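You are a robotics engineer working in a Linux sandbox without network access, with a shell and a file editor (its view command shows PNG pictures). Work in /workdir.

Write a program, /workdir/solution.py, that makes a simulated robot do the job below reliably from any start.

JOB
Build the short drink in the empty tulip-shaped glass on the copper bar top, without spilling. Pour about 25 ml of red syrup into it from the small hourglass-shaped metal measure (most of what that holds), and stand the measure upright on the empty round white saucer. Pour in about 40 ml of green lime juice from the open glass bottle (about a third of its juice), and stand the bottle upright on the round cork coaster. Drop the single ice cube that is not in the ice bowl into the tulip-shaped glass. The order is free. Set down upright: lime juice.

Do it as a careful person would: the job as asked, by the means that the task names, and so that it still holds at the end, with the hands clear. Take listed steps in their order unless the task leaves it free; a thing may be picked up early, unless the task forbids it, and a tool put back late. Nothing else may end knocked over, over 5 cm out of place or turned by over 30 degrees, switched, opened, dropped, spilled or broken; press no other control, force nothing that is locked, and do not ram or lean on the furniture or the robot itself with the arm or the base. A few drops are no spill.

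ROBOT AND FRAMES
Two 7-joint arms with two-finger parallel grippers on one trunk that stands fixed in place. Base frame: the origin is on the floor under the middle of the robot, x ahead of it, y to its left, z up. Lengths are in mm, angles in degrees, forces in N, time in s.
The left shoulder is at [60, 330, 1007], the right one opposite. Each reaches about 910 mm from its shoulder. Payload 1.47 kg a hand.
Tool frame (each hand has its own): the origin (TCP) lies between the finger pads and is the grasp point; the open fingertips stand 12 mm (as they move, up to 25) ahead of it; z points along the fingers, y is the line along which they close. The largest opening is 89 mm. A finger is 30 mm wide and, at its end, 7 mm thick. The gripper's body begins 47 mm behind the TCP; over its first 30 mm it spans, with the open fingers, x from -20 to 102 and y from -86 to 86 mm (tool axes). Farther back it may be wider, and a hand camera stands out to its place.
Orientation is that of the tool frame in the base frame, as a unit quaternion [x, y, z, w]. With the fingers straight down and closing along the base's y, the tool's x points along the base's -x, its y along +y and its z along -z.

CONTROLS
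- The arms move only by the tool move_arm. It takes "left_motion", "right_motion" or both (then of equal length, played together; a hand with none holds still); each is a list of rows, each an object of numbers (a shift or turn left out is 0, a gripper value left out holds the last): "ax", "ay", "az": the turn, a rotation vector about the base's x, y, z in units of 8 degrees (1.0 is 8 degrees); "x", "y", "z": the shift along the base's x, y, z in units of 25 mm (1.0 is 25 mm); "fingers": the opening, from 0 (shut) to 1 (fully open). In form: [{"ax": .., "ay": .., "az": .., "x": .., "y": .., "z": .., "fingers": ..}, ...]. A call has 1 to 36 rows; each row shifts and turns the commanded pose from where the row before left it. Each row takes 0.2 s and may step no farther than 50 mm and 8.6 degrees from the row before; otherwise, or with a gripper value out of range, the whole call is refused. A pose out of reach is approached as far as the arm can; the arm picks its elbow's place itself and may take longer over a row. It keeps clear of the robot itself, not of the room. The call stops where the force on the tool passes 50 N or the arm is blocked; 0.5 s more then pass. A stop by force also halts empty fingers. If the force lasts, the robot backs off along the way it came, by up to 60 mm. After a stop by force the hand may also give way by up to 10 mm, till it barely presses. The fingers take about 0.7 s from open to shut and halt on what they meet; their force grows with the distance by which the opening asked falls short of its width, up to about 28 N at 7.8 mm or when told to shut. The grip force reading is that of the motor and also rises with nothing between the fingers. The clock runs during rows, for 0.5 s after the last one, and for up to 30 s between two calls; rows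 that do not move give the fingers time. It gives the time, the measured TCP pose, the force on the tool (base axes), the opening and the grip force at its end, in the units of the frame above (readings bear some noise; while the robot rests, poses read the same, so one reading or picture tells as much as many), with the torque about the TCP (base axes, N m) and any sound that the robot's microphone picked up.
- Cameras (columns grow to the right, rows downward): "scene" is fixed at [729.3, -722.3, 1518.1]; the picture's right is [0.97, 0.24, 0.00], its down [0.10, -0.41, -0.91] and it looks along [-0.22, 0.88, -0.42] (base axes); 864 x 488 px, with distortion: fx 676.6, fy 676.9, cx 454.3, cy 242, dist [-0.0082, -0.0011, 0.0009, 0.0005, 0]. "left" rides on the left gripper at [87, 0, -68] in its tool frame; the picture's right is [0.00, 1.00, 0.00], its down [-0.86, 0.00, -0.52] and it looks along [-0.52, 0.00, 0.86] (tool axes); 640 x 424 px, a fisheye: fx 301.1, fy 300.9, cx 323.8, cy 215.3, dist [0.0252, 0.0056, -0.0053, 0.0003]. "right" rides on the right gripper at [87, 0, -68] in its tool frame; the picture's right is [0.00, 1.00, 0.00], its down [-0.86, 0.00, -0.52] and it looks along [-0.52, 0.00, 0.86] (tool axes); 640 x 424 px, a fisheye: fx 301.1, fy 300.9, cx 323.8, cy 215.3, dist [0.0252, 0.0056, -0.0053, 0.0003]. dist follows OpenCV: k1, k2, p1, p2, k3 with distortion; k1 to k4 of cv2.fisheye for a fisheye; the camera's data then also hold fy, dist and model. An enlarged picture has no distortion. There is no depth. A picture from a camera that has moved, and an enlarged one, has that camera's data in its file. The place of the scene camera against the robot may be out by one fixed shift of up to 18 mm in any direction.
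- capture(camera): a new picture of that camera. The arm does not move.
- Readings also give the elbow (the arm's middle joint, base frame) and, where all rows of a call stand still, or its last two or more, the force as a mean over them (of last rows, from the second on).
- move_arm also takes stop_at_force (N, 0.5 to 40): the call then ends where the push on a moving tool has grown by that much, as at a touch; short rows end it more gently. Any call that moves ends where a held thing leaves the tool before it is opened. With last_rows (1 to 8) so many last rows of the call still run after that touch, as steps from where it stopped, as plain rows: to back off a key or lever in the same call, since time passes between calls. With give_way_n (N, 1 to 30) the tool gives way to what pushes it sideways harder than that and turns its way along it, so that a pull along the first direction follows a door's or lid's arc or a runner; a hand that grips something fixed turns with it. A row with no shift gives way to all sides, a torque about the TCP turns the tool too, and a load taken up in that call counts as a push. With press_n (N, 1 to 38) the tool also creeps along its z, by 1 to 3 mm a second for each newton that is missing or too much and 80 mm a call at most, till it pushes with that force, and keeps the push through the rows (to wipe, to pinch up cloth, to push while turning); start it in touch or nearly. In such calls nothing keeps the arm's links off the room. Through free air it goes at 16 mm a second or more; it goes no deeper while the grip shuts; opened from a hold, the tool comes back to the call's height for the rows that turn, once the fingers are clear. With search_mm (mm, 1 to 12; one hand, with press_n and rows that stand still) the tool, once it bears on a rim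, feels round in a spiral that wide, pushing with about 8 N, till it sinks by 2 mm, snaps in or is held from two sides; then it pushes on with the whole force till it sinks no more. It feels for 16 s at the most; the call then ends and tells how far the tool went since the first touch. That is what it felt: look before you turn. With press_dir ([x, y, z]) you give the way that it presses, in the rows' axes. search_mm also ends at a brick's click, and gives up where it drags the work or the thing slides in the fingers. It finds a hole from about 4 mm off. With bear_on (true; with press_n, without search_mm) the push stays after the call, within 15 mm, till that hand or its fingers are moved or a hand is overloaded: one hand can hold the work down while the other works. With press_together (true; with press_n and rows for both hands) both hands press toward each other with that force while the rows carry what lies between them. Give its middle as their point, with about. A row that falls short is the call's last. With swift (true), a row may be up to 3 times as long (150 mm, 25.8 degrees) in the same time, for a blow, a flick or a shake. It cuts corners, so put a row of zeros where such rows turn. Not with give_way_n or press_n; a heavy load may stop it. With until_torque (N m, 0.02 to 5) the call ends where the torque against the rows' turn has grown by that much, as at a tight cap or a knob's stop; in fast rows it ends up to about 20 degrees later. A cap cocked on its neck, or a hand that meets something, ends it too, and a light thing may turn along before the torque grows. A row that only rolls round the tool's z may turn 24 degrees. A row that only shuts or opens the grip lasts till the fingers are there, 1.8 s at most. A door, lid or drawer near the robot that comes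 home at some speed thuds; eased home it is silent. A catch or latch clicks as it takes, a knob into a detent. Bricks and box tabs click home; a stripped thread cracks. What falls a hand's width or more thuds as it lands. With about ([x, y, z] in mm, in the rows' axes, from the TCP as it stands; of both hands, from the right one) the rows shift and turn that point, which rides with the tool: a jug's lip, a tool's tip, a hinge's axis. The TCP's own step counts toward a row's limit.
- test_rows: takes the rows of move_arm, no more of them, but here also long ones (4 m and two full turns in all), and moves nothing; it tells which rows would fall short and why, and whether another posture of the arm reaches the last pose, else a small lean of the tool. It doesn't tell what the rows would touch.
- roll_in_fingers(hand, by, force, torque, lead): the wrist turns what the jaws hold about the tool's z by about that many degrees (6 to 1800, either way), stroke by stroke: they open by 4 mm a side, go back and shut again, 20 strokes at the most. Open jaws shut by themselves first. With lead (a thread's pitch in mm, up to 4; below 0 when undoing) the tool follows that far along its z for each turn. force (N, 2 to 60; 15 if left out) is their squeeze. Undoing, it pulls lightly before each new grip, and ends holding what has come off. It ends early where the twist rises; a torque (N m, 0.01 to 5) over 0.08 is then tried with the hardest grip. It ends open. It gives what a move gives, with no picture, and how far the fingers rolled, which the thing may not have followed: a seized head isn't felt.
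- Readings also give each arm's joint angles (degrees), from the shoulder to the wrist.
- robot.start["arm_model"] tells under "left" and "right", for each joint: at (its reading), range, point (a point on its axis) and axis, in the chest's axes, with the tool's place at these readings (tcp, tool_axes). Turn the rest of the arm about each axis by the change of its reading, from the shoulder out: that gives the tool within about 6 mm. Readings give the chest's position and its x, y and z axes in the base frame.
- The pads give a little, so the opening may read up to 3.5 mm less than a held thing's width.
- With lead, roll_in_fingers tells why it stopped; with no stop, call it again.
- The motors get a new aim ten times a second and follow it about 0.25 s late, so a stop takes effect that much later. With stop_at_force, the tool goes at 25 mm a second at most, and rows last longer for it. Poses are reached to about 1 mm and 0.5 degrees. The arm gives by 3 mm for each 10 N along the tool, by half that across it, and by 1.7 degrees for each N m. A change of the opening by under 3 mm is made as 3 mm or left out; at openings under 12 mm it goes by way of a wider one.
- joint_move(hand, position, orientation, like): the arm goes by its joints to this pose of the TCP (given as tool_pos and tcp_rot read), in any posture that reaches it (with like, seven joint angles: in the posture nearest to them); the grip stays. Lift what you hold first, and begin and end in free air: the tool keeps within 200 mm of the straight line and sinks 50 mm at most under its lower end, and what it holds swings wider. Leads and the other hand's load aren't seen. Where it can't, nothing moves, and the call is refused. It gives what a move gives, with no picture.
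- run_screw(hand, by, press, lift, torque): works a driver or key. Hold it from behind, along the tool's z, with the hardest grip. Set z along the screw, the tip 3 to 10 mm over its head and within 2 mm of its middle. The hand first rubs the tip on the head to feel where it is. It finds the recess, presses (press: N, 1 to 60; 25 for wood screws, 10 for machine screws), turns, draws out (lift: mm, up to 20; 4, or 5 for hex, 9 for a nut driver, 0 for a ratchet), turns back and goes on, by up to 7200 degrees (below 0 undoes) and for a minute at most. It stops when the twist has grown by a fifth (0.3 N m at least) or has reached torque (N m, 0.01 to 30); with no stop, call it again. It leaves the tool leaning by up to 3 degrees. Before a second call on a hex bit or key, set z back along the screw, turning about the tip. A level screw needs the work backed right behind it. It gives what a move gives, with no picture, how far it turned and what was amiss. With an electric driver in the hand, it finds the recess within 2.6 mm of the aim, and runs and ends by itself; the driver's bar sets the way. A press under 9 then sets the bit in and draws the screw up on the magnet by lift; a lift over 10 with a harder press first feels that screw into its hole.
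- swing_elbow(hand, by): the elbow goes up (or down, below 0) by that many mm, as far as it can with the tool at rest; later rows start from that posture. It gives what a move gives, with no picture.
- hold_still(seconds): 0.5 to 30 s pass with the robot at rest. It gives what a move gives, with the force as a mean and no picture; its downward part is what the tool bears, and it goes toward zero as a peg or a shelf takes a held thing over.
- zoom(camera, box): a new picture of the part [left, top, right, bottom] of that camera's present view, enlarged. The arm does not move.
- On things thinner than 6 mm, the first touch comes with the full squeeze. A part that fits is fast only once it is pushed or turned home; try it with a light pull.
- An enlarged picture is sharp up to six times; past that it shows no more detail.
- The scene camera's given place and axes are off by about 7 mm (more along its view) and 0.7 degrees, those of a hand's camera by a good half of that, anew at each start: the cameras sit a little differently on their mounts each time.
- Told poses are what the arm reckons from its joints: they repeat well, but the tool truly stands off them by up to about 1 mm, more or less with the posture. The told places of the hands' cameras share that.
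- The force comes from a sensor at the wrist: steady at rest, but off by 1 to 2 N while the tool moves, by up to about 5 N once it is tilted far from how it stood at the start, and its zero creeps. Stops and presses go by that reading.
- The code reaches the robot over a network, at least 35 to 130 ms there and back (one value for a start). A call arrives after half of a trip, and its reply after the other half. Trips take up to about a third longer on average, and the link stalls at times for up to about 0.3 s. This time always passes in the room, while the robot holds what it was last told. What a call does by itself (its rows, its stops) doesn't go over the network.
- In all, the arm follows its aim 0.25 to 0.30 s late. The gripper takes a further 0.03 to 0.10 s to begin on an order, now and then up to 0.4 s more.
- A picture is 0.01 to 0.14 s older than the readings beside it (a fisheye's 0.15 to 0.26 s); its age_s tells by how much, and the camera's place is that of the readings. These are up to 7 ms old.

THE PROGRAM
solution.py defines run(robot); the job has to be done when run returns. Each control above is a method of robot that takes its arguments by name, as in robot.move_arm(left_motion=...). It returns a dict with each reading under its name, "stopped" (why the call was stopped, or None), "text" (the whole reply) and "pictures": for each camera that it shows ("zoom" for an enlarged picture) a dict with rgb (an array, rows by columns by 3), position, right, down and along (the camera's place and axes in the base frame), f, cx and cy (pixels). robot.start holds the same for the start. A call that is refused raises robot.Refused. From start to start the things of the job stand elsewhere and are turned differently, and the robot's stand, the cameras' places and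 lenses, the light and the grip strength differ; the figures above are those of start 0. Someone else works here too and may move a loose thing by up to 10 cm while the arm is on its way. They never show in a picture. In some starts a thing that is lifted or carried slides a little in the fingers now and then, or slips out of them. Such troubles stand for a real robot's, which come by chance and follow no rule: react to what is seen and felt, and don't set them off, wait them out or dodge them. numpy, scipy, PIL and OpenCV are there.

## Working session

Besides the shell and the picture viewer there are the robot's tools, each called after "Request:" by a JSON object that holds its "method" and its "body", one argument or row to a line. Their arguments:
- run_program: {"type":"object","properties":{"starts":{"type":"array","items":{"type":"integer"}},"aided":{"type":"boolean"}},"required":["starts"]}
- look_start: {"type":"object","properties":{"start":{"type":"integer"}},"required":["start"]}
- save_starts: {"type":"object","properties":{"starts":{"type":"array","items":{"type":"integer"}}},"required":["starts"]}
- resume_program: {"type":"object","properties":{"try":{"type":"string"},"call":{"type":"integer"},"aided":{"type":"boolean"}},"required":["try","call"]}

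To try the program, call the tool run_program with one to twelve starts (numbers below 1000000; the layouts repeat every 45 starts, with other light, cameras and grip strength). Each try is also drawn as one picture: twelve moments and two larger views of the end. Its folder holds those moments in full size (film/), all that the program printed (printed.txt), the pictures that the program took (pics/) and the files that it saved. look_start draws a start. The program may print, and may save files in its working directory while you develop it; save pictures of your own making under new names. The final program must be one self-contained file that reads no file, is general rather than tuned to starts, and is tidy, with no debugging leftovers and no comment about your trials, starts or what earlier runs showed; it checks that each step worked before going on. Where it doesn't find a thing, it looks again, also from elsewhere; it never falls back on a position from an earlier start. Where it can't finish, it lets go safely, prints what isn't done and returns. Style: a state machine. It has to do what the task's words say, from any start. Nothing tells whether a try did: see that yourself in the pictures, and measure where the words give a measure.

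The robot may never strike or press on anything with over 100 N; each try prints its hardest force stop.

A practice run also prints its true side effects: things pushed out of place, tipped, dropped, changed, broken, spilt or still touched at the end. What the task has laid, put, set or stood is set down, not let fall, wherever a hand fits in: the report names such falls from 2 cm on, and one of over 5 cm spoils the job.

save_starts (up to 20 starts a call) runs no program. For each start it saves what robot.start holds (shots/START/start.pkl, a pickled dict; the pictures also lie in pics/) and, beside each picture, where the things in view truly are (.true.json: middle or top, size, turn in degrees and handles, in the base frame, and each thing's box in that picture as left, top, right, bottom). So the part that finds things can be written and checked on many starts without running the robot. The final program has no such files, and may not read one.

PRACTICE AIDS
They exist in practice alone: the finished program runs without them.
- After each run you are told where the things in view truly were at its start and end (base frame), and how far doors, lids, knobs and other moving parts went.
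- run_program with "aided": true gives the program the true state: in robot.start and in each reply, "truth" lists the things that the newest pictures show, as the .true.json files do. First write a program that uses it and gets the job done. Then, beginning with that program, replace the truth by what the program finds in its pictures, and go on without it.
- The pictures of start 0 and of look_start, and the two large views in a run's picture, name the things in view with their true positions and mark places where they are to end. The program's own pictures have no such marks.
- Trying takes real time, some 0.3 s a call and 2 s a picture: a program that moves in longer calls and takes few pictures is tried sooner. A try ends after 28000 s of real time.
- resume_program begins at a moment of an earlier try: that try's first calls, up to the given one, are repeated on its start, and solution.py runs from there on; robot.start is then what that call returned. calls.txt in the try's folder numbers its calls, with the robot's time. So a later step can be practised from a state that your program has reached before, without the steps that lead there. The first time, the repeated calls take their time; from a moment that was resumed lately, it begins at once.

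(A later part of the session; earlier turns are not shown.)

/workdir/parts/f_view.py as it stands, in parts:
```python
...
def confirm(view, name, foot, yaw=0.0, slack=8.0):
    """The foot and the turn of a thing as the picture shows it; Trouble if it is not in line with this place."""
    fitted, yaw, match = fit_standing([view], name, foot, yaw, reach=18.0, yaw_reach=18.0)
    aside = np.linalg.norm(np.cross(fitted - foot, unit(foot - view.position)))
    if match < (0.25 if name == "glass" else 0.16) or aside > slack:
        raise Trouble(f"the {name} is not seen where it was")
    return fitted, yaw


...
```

```bash
cd /workdir && cat parts/g_survey.py parts/h_scout.py parts/e_rig.py
```

```text
# ---------------------------------------------------------------- what stands on the bar top

COPPER, WHITE, CORK, LIME = (0.0, 0.0, 0.0), (-0.33, -0.35, 0.36), (-0.15, -0.05, 0.25), (-0.22, -0.02, -0.06)


@dataclass(frozen=True)
class Look:
    """How a thing is known from above. Tints are log(red/green), log(green/blue) and half the log brightness."""
    ring: tuple         # height and radius of its plainest rim
    tints: tuple        # (height, radius, tint against the bar top) of circles on or round it
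    least: float        # score from which it counts as found


LOOKS = {
    "coaster": Look((6, 50), ((6, 35, CORK),), 0.3),
    "saucer": Look((20, 74.5), ((12, 55, WHITE),), 0.35),
    "glass": Look((110, 34), ((105, 20, COPPER),), 0.22),
    "measure": Look((88, 21.5), (), 0.24),
    "bottle": Look((169, 24), ((169, 14, COPPER), (14, 18, LIME)), 0.19),
    "cube": Look((25, 14), ((22, 7, WHITE), (0, 34, COPPER)), 0.15),
}


class Sweep:
    """Lays the edges of many views on level planes; they add up only at the height where they truly are."""

    CELL, LOW, SHAPE = 2.0, np.array([280.0, -780.0]), (400, 790)
    HEIGHTS = np.arange(0.0, 270.0, 4.0)
    FULL = np.float32(500)      # layers are kept as whole numbers, of which this one stands for 1
    MARGIN = 1.12               # on the height of the clutter

    def __init__(self, views):
        middle = plane_grid((450.0, -500.0), (900.0, 500.0), 10.0)
        self.copper = {hand: np.median(np.concatenate([view.sample(view.logs, middle)[view.shows(middle)]
                                                       for view in views if view.camera == hand]), 0) for hand in HANDS}
        self.views, self.layers, self.corners = views, [], []
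        for view in views:
            grid = plane_grid(view.position[:2] - 680.0, view.position[:2] + 680.0, self.CELL)
            clear = ndimage.minimum_filter(view.shows(grid), 4)
            left, top, width, height = cv2.boundingRect(clear.astype(np.uint8))
            grid, clear = (part[top:top + height + 1, left:left + width + 1] for part in (grid, clear))
            green = (view.sample(blur(view.logs, 1.0), grid) - self.copper[view.camera]) @ [-0.5, 1.0, -0.5] > 0.3
            layer = np.dstack([edge_field(view.sample(view.logs, grid)), clear, ndimage.maximum_filter(green, 3)])
            self.layers.append(np.round(layer * clear[..., None] * self.FULL).astype(np.int16))
            self.corners.append(grid[0, 0, :2].copy())

    def _mapping(self, i, height):
        eye = self.views[i].position
        scale = (eye[2] - TABLE) / (eye[2] - TABLE - height)
        offset = (eye[:2] + (self.LOW - eye[:2]) * scale - self.corners[i]) / self.CELL
        return np.array([[scale, 0.0, offset[1]], [0.0, scale, offset[0]]])

    def _laid(self, layer, i, height):
        flags = cv2.INTER_LINEAR | cv2.WARP_INVERSE_MAP
        return cv2.warpAffine(layer, self._mapping(i, height), self.SHAPE[::-1], flags=flags)

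    def total(self, height):
        """The sum of the edges on this plane, how many views show each spot, and how many show it green."""
        total = sum(self._laid(layer, i, height) for i, layer in enumerate(self.layers)) / self.FULL
        return total[..., :2], total[..., 2], total[..., 3]

    def rings(self, height, radius):
        """How clearly a level ring of this size shows round each spot."""
        edges, count, _ = self.total(height)
        reach = int(radius / self.CELL) + 4
        x, y = np.mgrid[-reach:reach + 1, -reach:reach + 1] * self.CELL
        band, twice = np.exp(-((np.hypot(x, y) - radius) / 2.0) ** 2), 2 * np.arctan2(y, x)
        return sum(cv2.filter2D(edges[..., i] / (count + 2.0), -1, band * wave(twice) / band.sum())
                   for i, wave in enumerate((np.cos, np.sin)))

    def tint(self, points):
        """The usual tint that the steeper views show at these points."""
        logs = []
        for view in self.views:
            usable = view.shows(points[None])[0] & (unit(view.position - points)[:, 2] > 0.6)
            logs.append(view.sample(view.logs, points[None])[0][usable] - self.copper[view.camera])
        logs = np.concatenate(logs) @ np.array([[1, -1, 0], [0, 1, -1], [1 / 6, 1 / 6, 1 / 6]]).T
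        return np.median(logs, 0) if len(logs) else np.full(3, np.inf)

    def find(self, name, stands=(), last=None):
        """The foot and the turn of a thing on the bar top or on one of these stands; None if it is not seen.

        Where the thing was last, its outline is enough to know it by.
        """
        look, best = LOOKS[name], (LOOKS[name].least, None)
        for base in (0.0, STAND_HEIGHT)[:1 + bool(stands)]:
            rings = self.rings(look.ring[0] + base, look.ring[1])
            for _ in range(5):
                clarity, index = peak(rings)
                cv2.circle(rings, (int(index[1]), int(index[0])), 15, 0.0, -1)
                foot = on_table(self.LOW + index * self.CELL, base)
                top = foot + look.ring[0] * UP
                views = [view for view in self.views if view.shows(np.array([[foot, top]])).all()]
                if not views or any(np.linalg.norm(foot - stand) < 35.0 for stand in stands) != (base > 0):
                    continue
                views.sort(key=lambda view: np.linalg.norm(view.position - top))
                fitted, yaw, match = fit_standing(views[:6], name, foot, reach=4.0, yaw_reach=45.0)
                amiss = sum(np.sum((self.tint(foot + z * UP + r * heading(np.arange(0, 360, 20.0))) - tint) ** 2)
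                            for z, r, tint in look.tints)
                stayed = last is not None and np.linalg.norm(foot - last) < 10.0
                score = (clarity + match) / 2 * (1.0 if stayed else np.exp(-amiss / 0.45 ** 2))
                if score > best[0]:
                    best = score, ((foot + fitted) / 2, yaw)
        return best[1]

    def cube_in(self, glass, level):
        """Whether an ice cube shows on the drink in most of the steeper views; the rim can look like one in a few."""
        top = glass + level * UP
        shares = [cube_share(drink_top(view, glass, level)) for view in self.views
                  if view.shows(top[None, None]).all() and unit(view.position - top)[2] > 0.6]
        return bool(shares) and np.percentile(shares, 25) > CUBE_SHARE

    def clutter(self, things):
        """The height of all but these things, on the grid of the room; what no view shows counts as tall."""
        solid = self.agreement()
        front = np.argmax(np.median(solid[0, :130, 190:-190], 1)) + 6       # the near edge of the bar top
        solid = solid > 0.8 * self.FULL
        for height, plane in zip(self.HEIGHTS, solid):      # leaves have few clear edges, but their colour tells
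            _, count, green = self.total(height * self.MARGIN)
            plane |= green > np.maximum(0.7 * count, 2.5)
        solid[self.HEIGHTS < 14.0] = solid[:, :front] = False
        level, row, column = np.nonzero(solid)
        points = on_table(self.LOW + np.c_[row, column] * self.CELL, self.HEIGHTS[level])
        solid[solid] = np.all([SHAPES[name].distance(foot, points) > 12.0 for name, foot in things.items()], 0)
        clusters = ndimage.label(ndimage.maximum_filter(solid, (3, 4, 4)))[0][solid]
        solid[solid] = np.bincount(clusters)[clusters] >= 60
        tops = np.zeros(self.SHAPE, np.float32)
        for level, height in enumerate(self.HEIGHTS):
            rims = cv2.morphologyEx(solid[level:].any(0).astype(np.uint8), cv2.MORPH_CLOSE, np.ones((9, 9)))
            for rim in cv2.findContours(rims, cv2.RETR_EXTERNAL, cv2.CHAIN_APPROX_SIMPLE)[0]:
                one_thing = cv2.minEnclosingCircle(rim)[1] * self.CELL < 65.0
                cv2.fillPoly(tops, [cv2.convexHull(rim) if one_thing else rim], height * self.MARGIN)
        tops[front:][self.total(16.0)[1][front:] < 2] = TALLEST
        rows, columns = (np.round((axis - low) / self.CELL).astype(int) for axis, low in zip(Room.GRID, self.LOW))
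        cells = np.ix_(rows.clip(0, self.SHAPE[0] - 1), columns.clip(0, self.SHAPE[1] - 1))
        return np.minimum(cv2.dilate(tops, np.ones((2, 2)))[cells], TALLEST)

    def agreement(self):
        """For each height, how well the views agree on edges; each edge counts only where it fits best."""
        strengths, rivals = np.empty((len(self.HEIGHTS), *self.SHAPE), np.int16), []
        for height, strength in zip(self.HEIGHTS, strengths):
            edges, count, _ = self.total(height)
            strength[:] = self.FULL * np.hypot(edges[..., 0], edges[..., 1]) / np.sqrt(count + 2.0)
        for i, layer in enumerate(self.layers):
            rivals.append(np.zeros(layer.shape[:2], np.int16))
            for height, strength in zip(self.HEIGHTS, strengths):
                in_view = cv2.warpAffine(strength, self._mapping(i, height), layer.shape[1::-1])
                np.maximum(rivals[i], in_view, out=rivals[i])
        for height, strength in zip(self.HEIGHTS, strengths):
            total = np.zeros((*self.SHAPE, 4), np.float32)
            for i, (layer, rival) in enumerate(zip(self.layers, rivals)):
                laid = self._laid(layer, i, height)
                laid[strength <= np.float32(0.85) * self._laid(rival, i, height), :2] = 0
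                total += laid
            strength[:] = np.hypot(total[..., 0], total[..., 1]) / np.sqrt(total[..., 2] / self.FULL + 2.0)
        return strengths
# ---------------------------------------------------------------- looking about

def hidden_share(eyes, targets, room, balls):
    """For each eye, the share of the targets that the things in the room or these balls hide from it."""
    rays, offsets = unit(eyes[:, None] - targets), balls[:, :3] - targets[:, None]
    ahead = np.maximum(np.einsum("eti,tbi->etb", rays, offsets), 0)
    by_balls = (offsets ** 2).sum(-1) - ahead ** 2 < (balls[:, 3] + 6.0) ** 2
    by_things = room.distance(targets[:, None] + np.arange(15.0, 450.0, 12.0)[:, None] * rays[:, :, None]) < 7.0
    return (by_balls.any(-1) | by_things.any(-1)).mean(1)


class Scout:
    """Takes the hand cameras about, high over the bar top, and takes their pictures."""

    # Where the camera surveys the bar top from, and where it rests: x, y on the hand's own side, z, and its pitch.
    EYES = ((340, 530, 1420, 88), (345, 290, 1420, 88), (310, 70, 1370, 72), (450, 170, 1370, 78),
            (600, 60, 1370, 84), (740, 160, 1370, 90), (590, 280, 1370, 84), (730, 400, 1370, 90),
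            (610, 520, 1370, 84), (460, 380, 1370, 80), (440, 620, 1370, 80))
    REST = (500, 660, 1480)

    def __init__(self, rig):
        self.rig, self.errors, self.rests = rig, {}, {}
        heights = np.outer(Room.GRID[0] > TABLE_FRONT, np.full(len(Room.GRID[1]), TALLEST))
        self.sky = Room(Room.field_of(heights), {})     # what is free whatever stands on the bar top

    def view(self, hand, picture):
        balls = np.concatenate([self.rig.balls(side) for side in HANDS])
        return View(picture, hand, balls).mount(self.errors.get(hand, np.zeros(6)))

    def capture(self, hand):
        self.rig.wait(0.5)      # pictures are older than the readings, so the arm has to be at rest
        return self.view(hand, self.rig.call("capture", camera=hand)["pictures"][hand])

    def close_up(self, hand, point, reach):
        """An enlarged picture of what lies within reach of a point."""
        lens, (place, rot) = self.rig.robot.start["pictures"][hand], self.rig.pose(hand)
        local = CAMERA_AXES @ ((point - place) @ rot - CAMERA_AT)
        middle = lens["f"] * np.arccos(unit(local)[2]) * unit(local[:2]) + [lens["cx"], lens["cy"]]
        half = lens["f"] * reach / np.linalg.norm(local)
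        box = np.clip(np.r_[middle - half, middle + half], 0, np.tile(lens["rgb"].shape[1::-1], 2))
        return self.view(hand, self.rig.call("zoom", camera=hand, box=box.tolist())["pictures"]["zoom"])

    def aim(self, hand, eye, yaw, pitch, scatter=1.0):
        """Takes the camera to about this place and direction; tells whether it got there."""
        rig, room = self.rig, replace(self.sky, other=self.rig.outline(OTHER[hand]))
        off = rig.rng.normal(0, 1, (300, 6)) * rig.rng.uniform(0, 1, (300, 1))
        eye = eye + rig.rng.normal(0, 30.0 * (scatter - 1), 3) * [1, 1, 0]
        plans = camera_postures(rig.arms[hand], room, rig.joints(hand), eye + off[:, :3] * [25, 25, 15],
                                yaw + off[:, 3] * 20, pitch + off[:, 4] * 6, off[:, 5] * 8, 0.3 * (off ** 2).sum(1))
        return self.take_first(hand, plans, room)

    def take_first(self, hand, plans, room):
        """Takes the arm to the first of these postures that has a way to it; tells whether one had."""
        for i in range(min(len(plans), 3)):
            try:
                self.rig.travel(hand, plans["q"][i], room)
                return True
            except NoWay:
                continue
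        return False

    def survey(self, scatter):
        """Pictures of the whole bar top, from places that scatter so much; both hands end at rest."""
        sides = {"left": np.array([1.0, 1.0, 1.0]), "right": np.array([1.0, -1.0, 1.0])}
        inmost_last = sorted(HANDS, key=lambda hand: -(self.rig.pose(hand)[0] * sides[hand])[1])
        views = [self.capture(hand) for hand in HANDS]
        for hands, eyes in ((inmost_last, self.EYES[:1]), (HANDS, self.EYES[1:])):
            for hand in hands:
                for *eye, pitch in eyes:
                    eye = sides[hand] * eye
                    if self.aim(hand, eye, 0.6 * bearing(eye - self.rig.arms[hand].shoulder), pitch, scatter):
                        views.append(self.capture(hand))
                if len(eyes) > 1:
                    self.aim(hand, sides[hand] * self.REST, 35.0 * sides[hand][1], 65.0)
                    views.append(self.capture(hand))
                    self.rests[hand] = self.rig.joints(hand)
        self.errors = self.errors or mount_errors(views)
        return [view.mount(self.errors[view.camera]) for view in views]

    def rest(self, hand, room):
        if hand in self.rests:
            self.rig.travel(hand, self.rests[hand], room)

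    def watch(self, hand, targets, room, balls, outlines):
        """Takes the camera to where neither the room nor these balls hide the targets.

        The arm stays clear of these outlines of the other one, the first of which is how that stands now.
        The view is kept flat, as from higher up the rim of the glass would cover the level of the drink.
        """
        rig, count = self.rig, 1200
        yaw, pitch, away = (rig.rng.uniform(*span, count) for span in ((-150, 150), (24, 44), (400, 850)))
        eyes = targets.mean(0) - away[:, None] * heading(yaw, pitch)
        cost = away / 150.0 + np.maximum(pitch - 35.0, 0) / 3.0 + 25.0 * hidden_share(eyes, targets, room, balls)
        off = rig.rng.uniform(-1, 1, (3, count))
        well_clear = replace(self.sky, other=outlines + [0, 0, 0, 25.0])
        plans = camera_postures(rig.arms[hand], well_clear, rig.joints(hand), eyes,
                                yaw + 22.0 * off[0], pitch + 8.0 + 12.0 * off[1], 10.0 * off[2], cost)
        if not self.take_first(hand, plans, replace(self.sky, other=outlines[0])):
            raise Trouble(f"the {hand} hand finds no place to watch from")
        rig.wait(1.0)
# ---------------------------------------------------------------- moving the robot

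PLUMB = np.radians(8.0)     # joint moves do not stop where the upper arm is more upright than this
CAMERA_AT = np.array([87.0, 0.0, -68.0])
CAMERA_DIP = 31.0       # the hand camera looks this much below the fingers
CAMERA_AXES = np.array([[0.0, 1.0, 0.0], [-0.857, 0.0, -0.515], [-0.515, 0.0, 0.857]])    # right, down, along


@dataclass(frozen=True)
class Pace:
    """Limits of a move; a degree of turn counts for `lever` mm."""
    speed: float
    acceleration: float
    lever: float


BRISK, STEADY = Pace(200.0, 600.0, 6.0), Pace(130.0, 150.0, 5.0)
CAREFUL, GENTLE, BRIMFUL = Pace(70.0, 250.0, 4.0), Pace(30.0, 40.0, 4.0), Pace(30.0, 12.0, 5.0)


def joint_route(arm, room, start, goal, opening, barred):
    """Postures that lead from start to goal by free, straight joint moves, wide of the barred ones."""
    ends = room.spare(arm, np.array([start, goal]), opening)
    least = min(ends.min() - 1.0, 0.0)

    def price(a, b, steps=24):
        a, b = np.broadcast_arrays(a, b)
        postures = a[:, None] + np.linspace(0, 1, steps)[:, None] * (b - a)[:, None]
        spare = room.spare(arm, postures, opening)
        for q in barred:
            wide = 0.8 * min(np.linalg.norm(q - start), np.linalg.norm(q - goal), 0.7)
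            spare[np.linalg.norm(postures - q, axis=-1) < wide] = -np.inf
        length = np.linalg.norm((b - a) * [1.5, 1.5, 1.0, 1.0, 0.5, 0.6, 0.3], axis=1)
        tightness = np.exp(-np.maximum(spare, -50.0) / 15.0).mean(1)
        return np.where(spare.min(1) > least, length * (1 + 6.0 * tightness) + 0.1, np.inf)

    for spread in (0.3, 0.5, 0.8):
        share = arm.rng.choice([0.0, 0.25, 0.5, 0.75, 1.0], (500, 1))
        vias = start + share * (goal - start) + arm.rng.normal(0, spread, (500, 7)) * arm.rng.uniform(0.2, 1, (500, 1))
        vias = np.clip(vias, arm.low + 0.15, arm.high - 0.15)
        vias = np.r_[[start, goal], vias[(room.spare(arm, vias, opening) > 20.0) & (arm.cramp(vias) < 0.5)][:200]]
        out, home = price(start, vias), price(vias, goal)
        out[0] = home[1] = 0.0
        apart = np.linalg.norm(vias[:, None] - vias, axis=-1)
        first, last = np.unravel_index(np.argsort((out[:, None] + apart + home).ravel())[:300], apart.shape)
        total = out[first] + np.where(first == last, 0.0, price(vias[first], vias[last])) + home[last]
        for i in np.argsort(total)[:10]:
            route = np.array([start, vias[first[i]], vias[last[i]], goal])
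            if np.isfinite(total[i]) and np.isfinite(price(route[:-1], route[1:], 160)).all():
                return route
    return None


class Rig:
    """The robot with its latest readings, and moves that are smooth and checked."""

    ROW_TIME, MOST_ROWS = 0.2, 36
    JOINT_STEP = np.radians([30.0, 30.0, 30.0, 30.0, 40.0, 40.0, 60.0])

    def __init__(self, robot):
        self.robot, self.state, self.rng = robot, dict(robot.start), np.random.default_rng(0)
        chest = np.array(robot.start["chest position"])
        self.arms = {hand: Arm(robot.start["arm_model"][hand], chest, self.rng) for hand in HANDS}

    def call(self, control, **arguments):
        try:
            reply = getattr(self.robot, control)(**arguments)
        except self.robot.Refused as refusal:
            raise Trouble(f"{control} was refused: {refusal}")
        self.state.update(reply)
        return reply

    def pose(self, hand):
        return np.array(self.state[f"{hand}_tool_pos"]), Rotation.from_quat(self.state[f"{hand}_tcp_rot"]).as_matrix()

    def joints(self, hand):
        return np.radians(self.state[f"{hand}_joint angles"])

    def opening(self, hand):
        return self.state[f"{hand}_grip_width"]

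    def outline(self, hand):
        return self.arms[hand].outline(self.joints(hand))

    def balls(self, hand):
        """Balls (x, y, z, radius) that cover the arm and its hand as they are now."""
        centres, radii, _, _ = self.arms[hand].body(self.joints(hand), self.opening(hand))
        place, rot = self.pose(hand)
        centres[len(Arm.LINKS):] = place + hand_balls(self.opening(hand))[0] @ rot.T
        return np.c_[centres, radii + 2.0]

    def wait(self, seconds):
        self.call("hold_still", seconds=seconds)

    def play(self, hand, places, rots, **options):
        """One row to each of these tool poses; tells why the call stopped, if it did."""
        place, rot = self.pose(hand)
        shifts = np.diff(np.r_[[place], places], axis=0) / 25.0
        turns = turn_between(np.r_[[rot], rots[:-1]], rots) / 8.0
        rows = [dict(zip(("x", "y", "z", "ax", "ay", "az"), row)) for row in np.c_[shifts, turns].tolist()]
        return self.call("move_arm", **{f"{hand}_motion": rows}, **options)["stopped"]

    def glide(self, hand, places, rots, pace):
        """Moves through these tool poses, easing in at the start and out at the end."""
        place, rot = self.pose(hand)
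        places, rots = np.r_[[place], places], np.r_[[rot], rots]
        shifts, turns = np.diff(places, axis=0), turn_between(rots[:-1], rots[1:])
        marks = np.r_[0, np.cumsum(np.sqrt((shifts ** 2 + (pace.lever * turns) ** 2).sum(1)) + 1e-6)]
        if marks[-1] < 2.0:
            return
        parts = int(marks[-1] * 1.5 / pace.speed / (self.ROW_TIME * self.MOST_ROWS)) + 1
        length = marks[-1] / parts
        seconds = max(1.5 * length / pace.speed, np.sqrt(6.0 * length / pace.acceleration))
        s = np.linspace(0, 1, int(np.clip(np.ceil(seconds / self.ROW_TIME), 1, self.MOST_ROWS)) + 1)[1:]
        for part in range(parts):
            at = np.interp((part + s * s * (3 - 2 * s)) * length, marks, np.arange(len(marks)))
            leg = np.minimum(at.astype(int), len(shifts) - 1)
            share = (at - leg)[:, None]
            path = places[leg] + share * shifts[leg], turn(share * turns[leg]) @ rots[leg]
            stopped = self.play(hand, *path)
            place, rot = self.pose(hand)
            short, askew = np.linalg.norm(place - path[0][-1]), np.linalg.norm(turn_between(rot, path[1][-1]))
            if stopped or short > 5.0 or askew > 3.0:
                raise Trouble(f"the {hand} arm did not get through: {stopped or 'out of reach'}")

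    def shift(self, hand, by, pace):
        place, rot = self.pose(hand)
        self.glide(hand, [place + by], [rot], pace)

    def lower(self, hand, place, rot):
        """Lowers the tool toward this pose, or a little past it, till what it holds bears on something."""
        for _ in range(12):
            start = self.pose(hand)[0][2] - place[2]
            heights = np.arange(start - 1.5, -8.0, -1.5)[:self.MOST_ROWS, None]
            if not len(heights):
                break
            touched = self.play(hand, place + heights * UP, np.tile(rot, (len(heights), 1, 1)), stop_at_force=3.0)
            end = self.pose(hand)[0][2] - place[2]
            if touched and min(end, start - end) < 3.0:     # an early touch counts once it is felt twice
                return
        raise Trouble("nothing bears the thing that is set down")

    def fingers(self, hand, *openings):
        """Takes the fingers through these openings, one to a row."""
        rows = [{"fingers": float(np.clip(opening / MAX_OPENING, 0, 1))} for opening in openings]
        self.call("move_arm", **{f"{hand}_motion": rows})

    def travel(self, hand, goal, room):
        """Takes the empty hand to a posture, by short joint moves along a free route."""
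        arm, barred = self.arms[hand], []
        if np.abs(goal - self.joints(hand)).max() < 0.01:
            return
        for _ in range(6):
            route = joint_route(arm, room, self.joints(hand), goal, self.opening(hand), barred)
            if route is None:
                break
            stops = []
            for a, b in zip(route, route[1:]):
                steps = int(np.ceil(np.abs((b - a) / self.JOINT_STEP).max()))
                between = np.linspace(a, b, steps + 1)[1:-1]
                stops += [*between[np.abs(between[:, 1]) > PLUMB], b][:steps]
            for q in stops:
                off = self.joint_step(hand, q)
                if off > 45.0 and not (np.isfinite(off) and q is stops[-1]):
                    barred.append((q + self.joints(hand)) / 2 if q is stops[-1] else q)
                    break
            else:
                return
        raise NoWay(f"no free way for the {hand} arm")

    def joint_step(self, hand, q):
        """One joint move; tells how far the arm ends from the posture that was asked for."""
        arm = self.arms[hand]
        points, _, place, rot = arm.forward(q)
        try:
            stopped = self.call("joint_move", hand=hand, position=place.tolist(), like=np.degrees(q).tolist(),
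                                orientation=Rotation.from_matrix(rot).as_quat().tolist())["stopped"]
        except Trouble:
            return np.inf
        if stopped:
            raise Trouble(f"the {hand} arm was stopped: {stopped}")
        reached = self.joints(hand)
        return max(np.linalg.norm(arm.forward(reached)[0] - points, axis=1).max(), 60.0 * np.abs(reached - q).max())


def camera_postures(arm, room, q, eyes, gaze_yaw, gaze_pitch, roll, cost):
    """Free postures, the best first, that put the hand's camera at one of these places and directions."""
    rot = turn(roll[:, None] * heading(gaze_yaw, gaze_pitch)) @ tool_axes(gaze_yaw, gaze_pitch - CAMERA_DIP)
    place = eyes - rot @ CAMERA_AT
    plans, planner = Batch(cost=cost, eye=eyes, opening=np.full(len(cost), MAX_OPENING)), Planner(arm, room)
    plans = Batch.join([planner.postures(plans, place, rot, room, near) for near in (None, q)])
    if len(plans):
        plans = plans.take((arm.cramp(plans["q"]) < 0.5) & (plans["q"][:, 5] > np.radians(20.0)))
    if len(plans):
        play = np.minimum(plans["q"] - arm.low, arm.high - plans["q"]).min(1)
        spare = room.spare(arm, plans["q"], MAX_OPENING)
        travel = np.linalg.norm(plans["q"] - q, axis=1)
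        plans["cost"] += travel + np.exp((0.2 - play) / 0.15) + 3.0 * np.exp(-spare / 20.0)
    return plans.best(5)
```

```bash
cd /workdir && export OMP_NUM_THREADS=1 OPENBLAS_NUM_THREADS=1 && sed -i 's/(0.25 if name == "glass" else 0.16)/(0.25 if SHAPES[name].clear else 0.16)/' parts/f_view.py && awk 'length>120' parts/*.py; python3 /tmp/unused.py; python3 dev/build.py && cp solution.py dev/solution_clean_v4.py && cp -r parts /tmp/parts_v4 && python3 -c "import ast;ast.parse(open('solution.py').read())" && diff solution.py dev/solution_clean_v3.py; cat dev/verify.py
```

```text
never loaded: ['_', '__init__', '__len__', 'bring', 'deliver', 'drop', 'give_up', 'plane']
clutter {'plane'}
undefined: set()
1975 lines
99c99
<     clear: bool = False     # of clear glass, so that its foot is lost among other edges while it stands
---
>     plain_foot: bool = True     # whether its foot shows as one clear line
150c150
<     def lines(self, eye, standing):
---
>     def lines(self, eye):
153c153
<         for z, radius in [self.outside[-1]] + ([] if self.clear and standing else [self.outside[0]]):
---
>         for z, radius in (self.outside[-1], self.outside[0])[:1 + self.plain_foot]:
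184c184
<     def lines(self, eye, standing):
---
>     def lines(self, eye):
196c196
<                    ((9.5, 20), (14, 28), (22, 32), (40, 29.5), (68, 23), (86, 25), (110, 33.3)), clear=True),
---
>                    ((9.5, 20), (14, 28), (22, 32), (40, 29.5), (68, 23), (86, 25), (110, 33.3)), plain_foot=False),
199c199
<                     ((5, 33.3), (79, 33.3), (148, 20.3), (155, 22), (169, 22)), clear=True),
---
>                     ((5, 33.3), (79, 33.3), (148, 20.3), (155, 22), (169, 22))),
1214c1214
<     points, directions = SHAPES[name].lines((view.position - foot) @ rot, standing=foot[2] < TABLE + 20.0)
---
>     points, directions = SHAPES[name].lines((view.position - foot) @ rot)
1250c1250
<     if match < (0.25 if SHAPES[name].clear else 0.16) or aside > slack:
---
>     if match < (0.25 if name == "glass" else 0.16) or aside > slack:
1336c1336
<     "glass": Look((110, 34), ((105, 20, COPPER),), 0.22),
---
>     "glass": Look((110, 34), ((105, 20, COPPER),), 0.24),
1338c1338
<     "bottle": Look((169, 24), ((169, 14, COPPER), (14, 18, LIME)), 0.19),
---
>     "bottle": Look((169, 24), ((169, 14, COPPER), (14, 18, LIME)), 0.17),
# usage: verify.py RUNNO [start:x,y ...]  -> levels measured from the try's own enlarged pictures, and a montage
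import sys,json
args=sys.argv[1:]
exec(open('/workdir/dev/env.py').read())
from lay import truth
moved={int(a.split(':')[0]):[float(v) for v in a.split(':')[1].split(',')] for a in args[1:] if ':' in a}
only=[int(a) for a in args[1:] if ':' not in a]
def load(f):
    p=json.load(open(f)); p['rgb']=cv2.imread(f[:-4]+'png')[...,::-1].copy(); return View(p,'zoom',np.array([[0,0,-5000.,1]]))
def crop(v,foot,text):
    im=v.rgb[...,::-1].copy(); G=SHAPES['glass']
    arc=heading(bearing(foot-v.position)+np.array([-12.,12.]))
    for z in (15,20,25,30,35,40):
        a,b=v.project(foot+z*UP+G.bore_at(max(z,17))*arc).astype(int); cv2.line(im,tuple(a),tuple(b),(255,255,0) if z%10 else (0,255,0),1)
    c=v.project(foot+32*UP); h=v.focal[0]*46/np.linalg.norm(foot-v.position)
    im=cv2.warpAffine(im,np.array([[1,0,h-c[0]],[0,1,h-c[1]]]),(int(2*h),int(2*h))); im=cv2.resize(im,(210,210),interpolation=cv2.INTER_AREA)
    cv2.putText(im,text,(3,14),0,0.45,(255,255,255),1); return im
rows=[]
for d in sorted(glob.glob(f'/workdir/runs/{args[0]}_*'),key=lambda d:int(d.split('start')[1])):
    s=int(d.split('start')[1])
    if only and s not in only: continue
    g=on_table(moved.get(s,[t for t in truth(s%45) if t['name']=='tulip glass'][0]['centre'][:2]))
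    groups=[]
    for f in sorted(glob.glob(d+'/pics/*zoom.json')):
        v=load(f)
        if groups and np.linalg.norm(groups[-1][-1].position-v.position)<1: groups[-1].append(v)
        else: groups.append([v])
    level=0.; out=[]; ims=[]; G=SHAPES['glass']
    for grp in groups:
        if len(grp)<3: continue
        foot,_,m=fit_standing([grp[0]],'glass',g,reach=18.)
        if m<0.16: continue
        sag=abs(grp[1].focal[0]/grp[0].focal[0]-1)>0.15
        if level and not sag:
            ims.append(crop(grp[-1],foot,f'{s} cube')); continue
        grp=grp[2:] if sag else grp[1:]
        try:
            gauge=Gauge(grp[0],foot); level and gauge.find_level(level); gauge.start=gauge.level
            ml=[gauge.follow(v) or G.volume_at(gauge.level)-G.volume_at(gauge.start) for v in grp[1:]]
        except Trouble as e: out.append(str(e)); continue
        if not ml: continue
        level=gauge.level; out.append(('juice' if sag else 'syrup')+' %.1f->%.1f mm: '%(gauge.start,level)+' '.join('%.0f'%x for x in ml))
        ims.append(crop(grp[-1],foot,f'{s} %.0f ml, {level+MENISCUS:.1f}'%ml[-1]))
    print(s,' | '.join(out),'| total %.0f'%G.volume_at(level),flush=True)
    rows+=(ims+[np.zeros((210,210,3),np.uint8)]*3)[:3] if len(ims)<=3 else [ims[0],*ims[-2:]]
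rows+=[np.zeros((210,210,3),np.uint8)]*(-len(rows)%6)
cv2.imwrite('/workdir/view/a.png',np.vstack([np.hstack(rows[i:i+6]) for i in range(0,len(rows),6)]))
```

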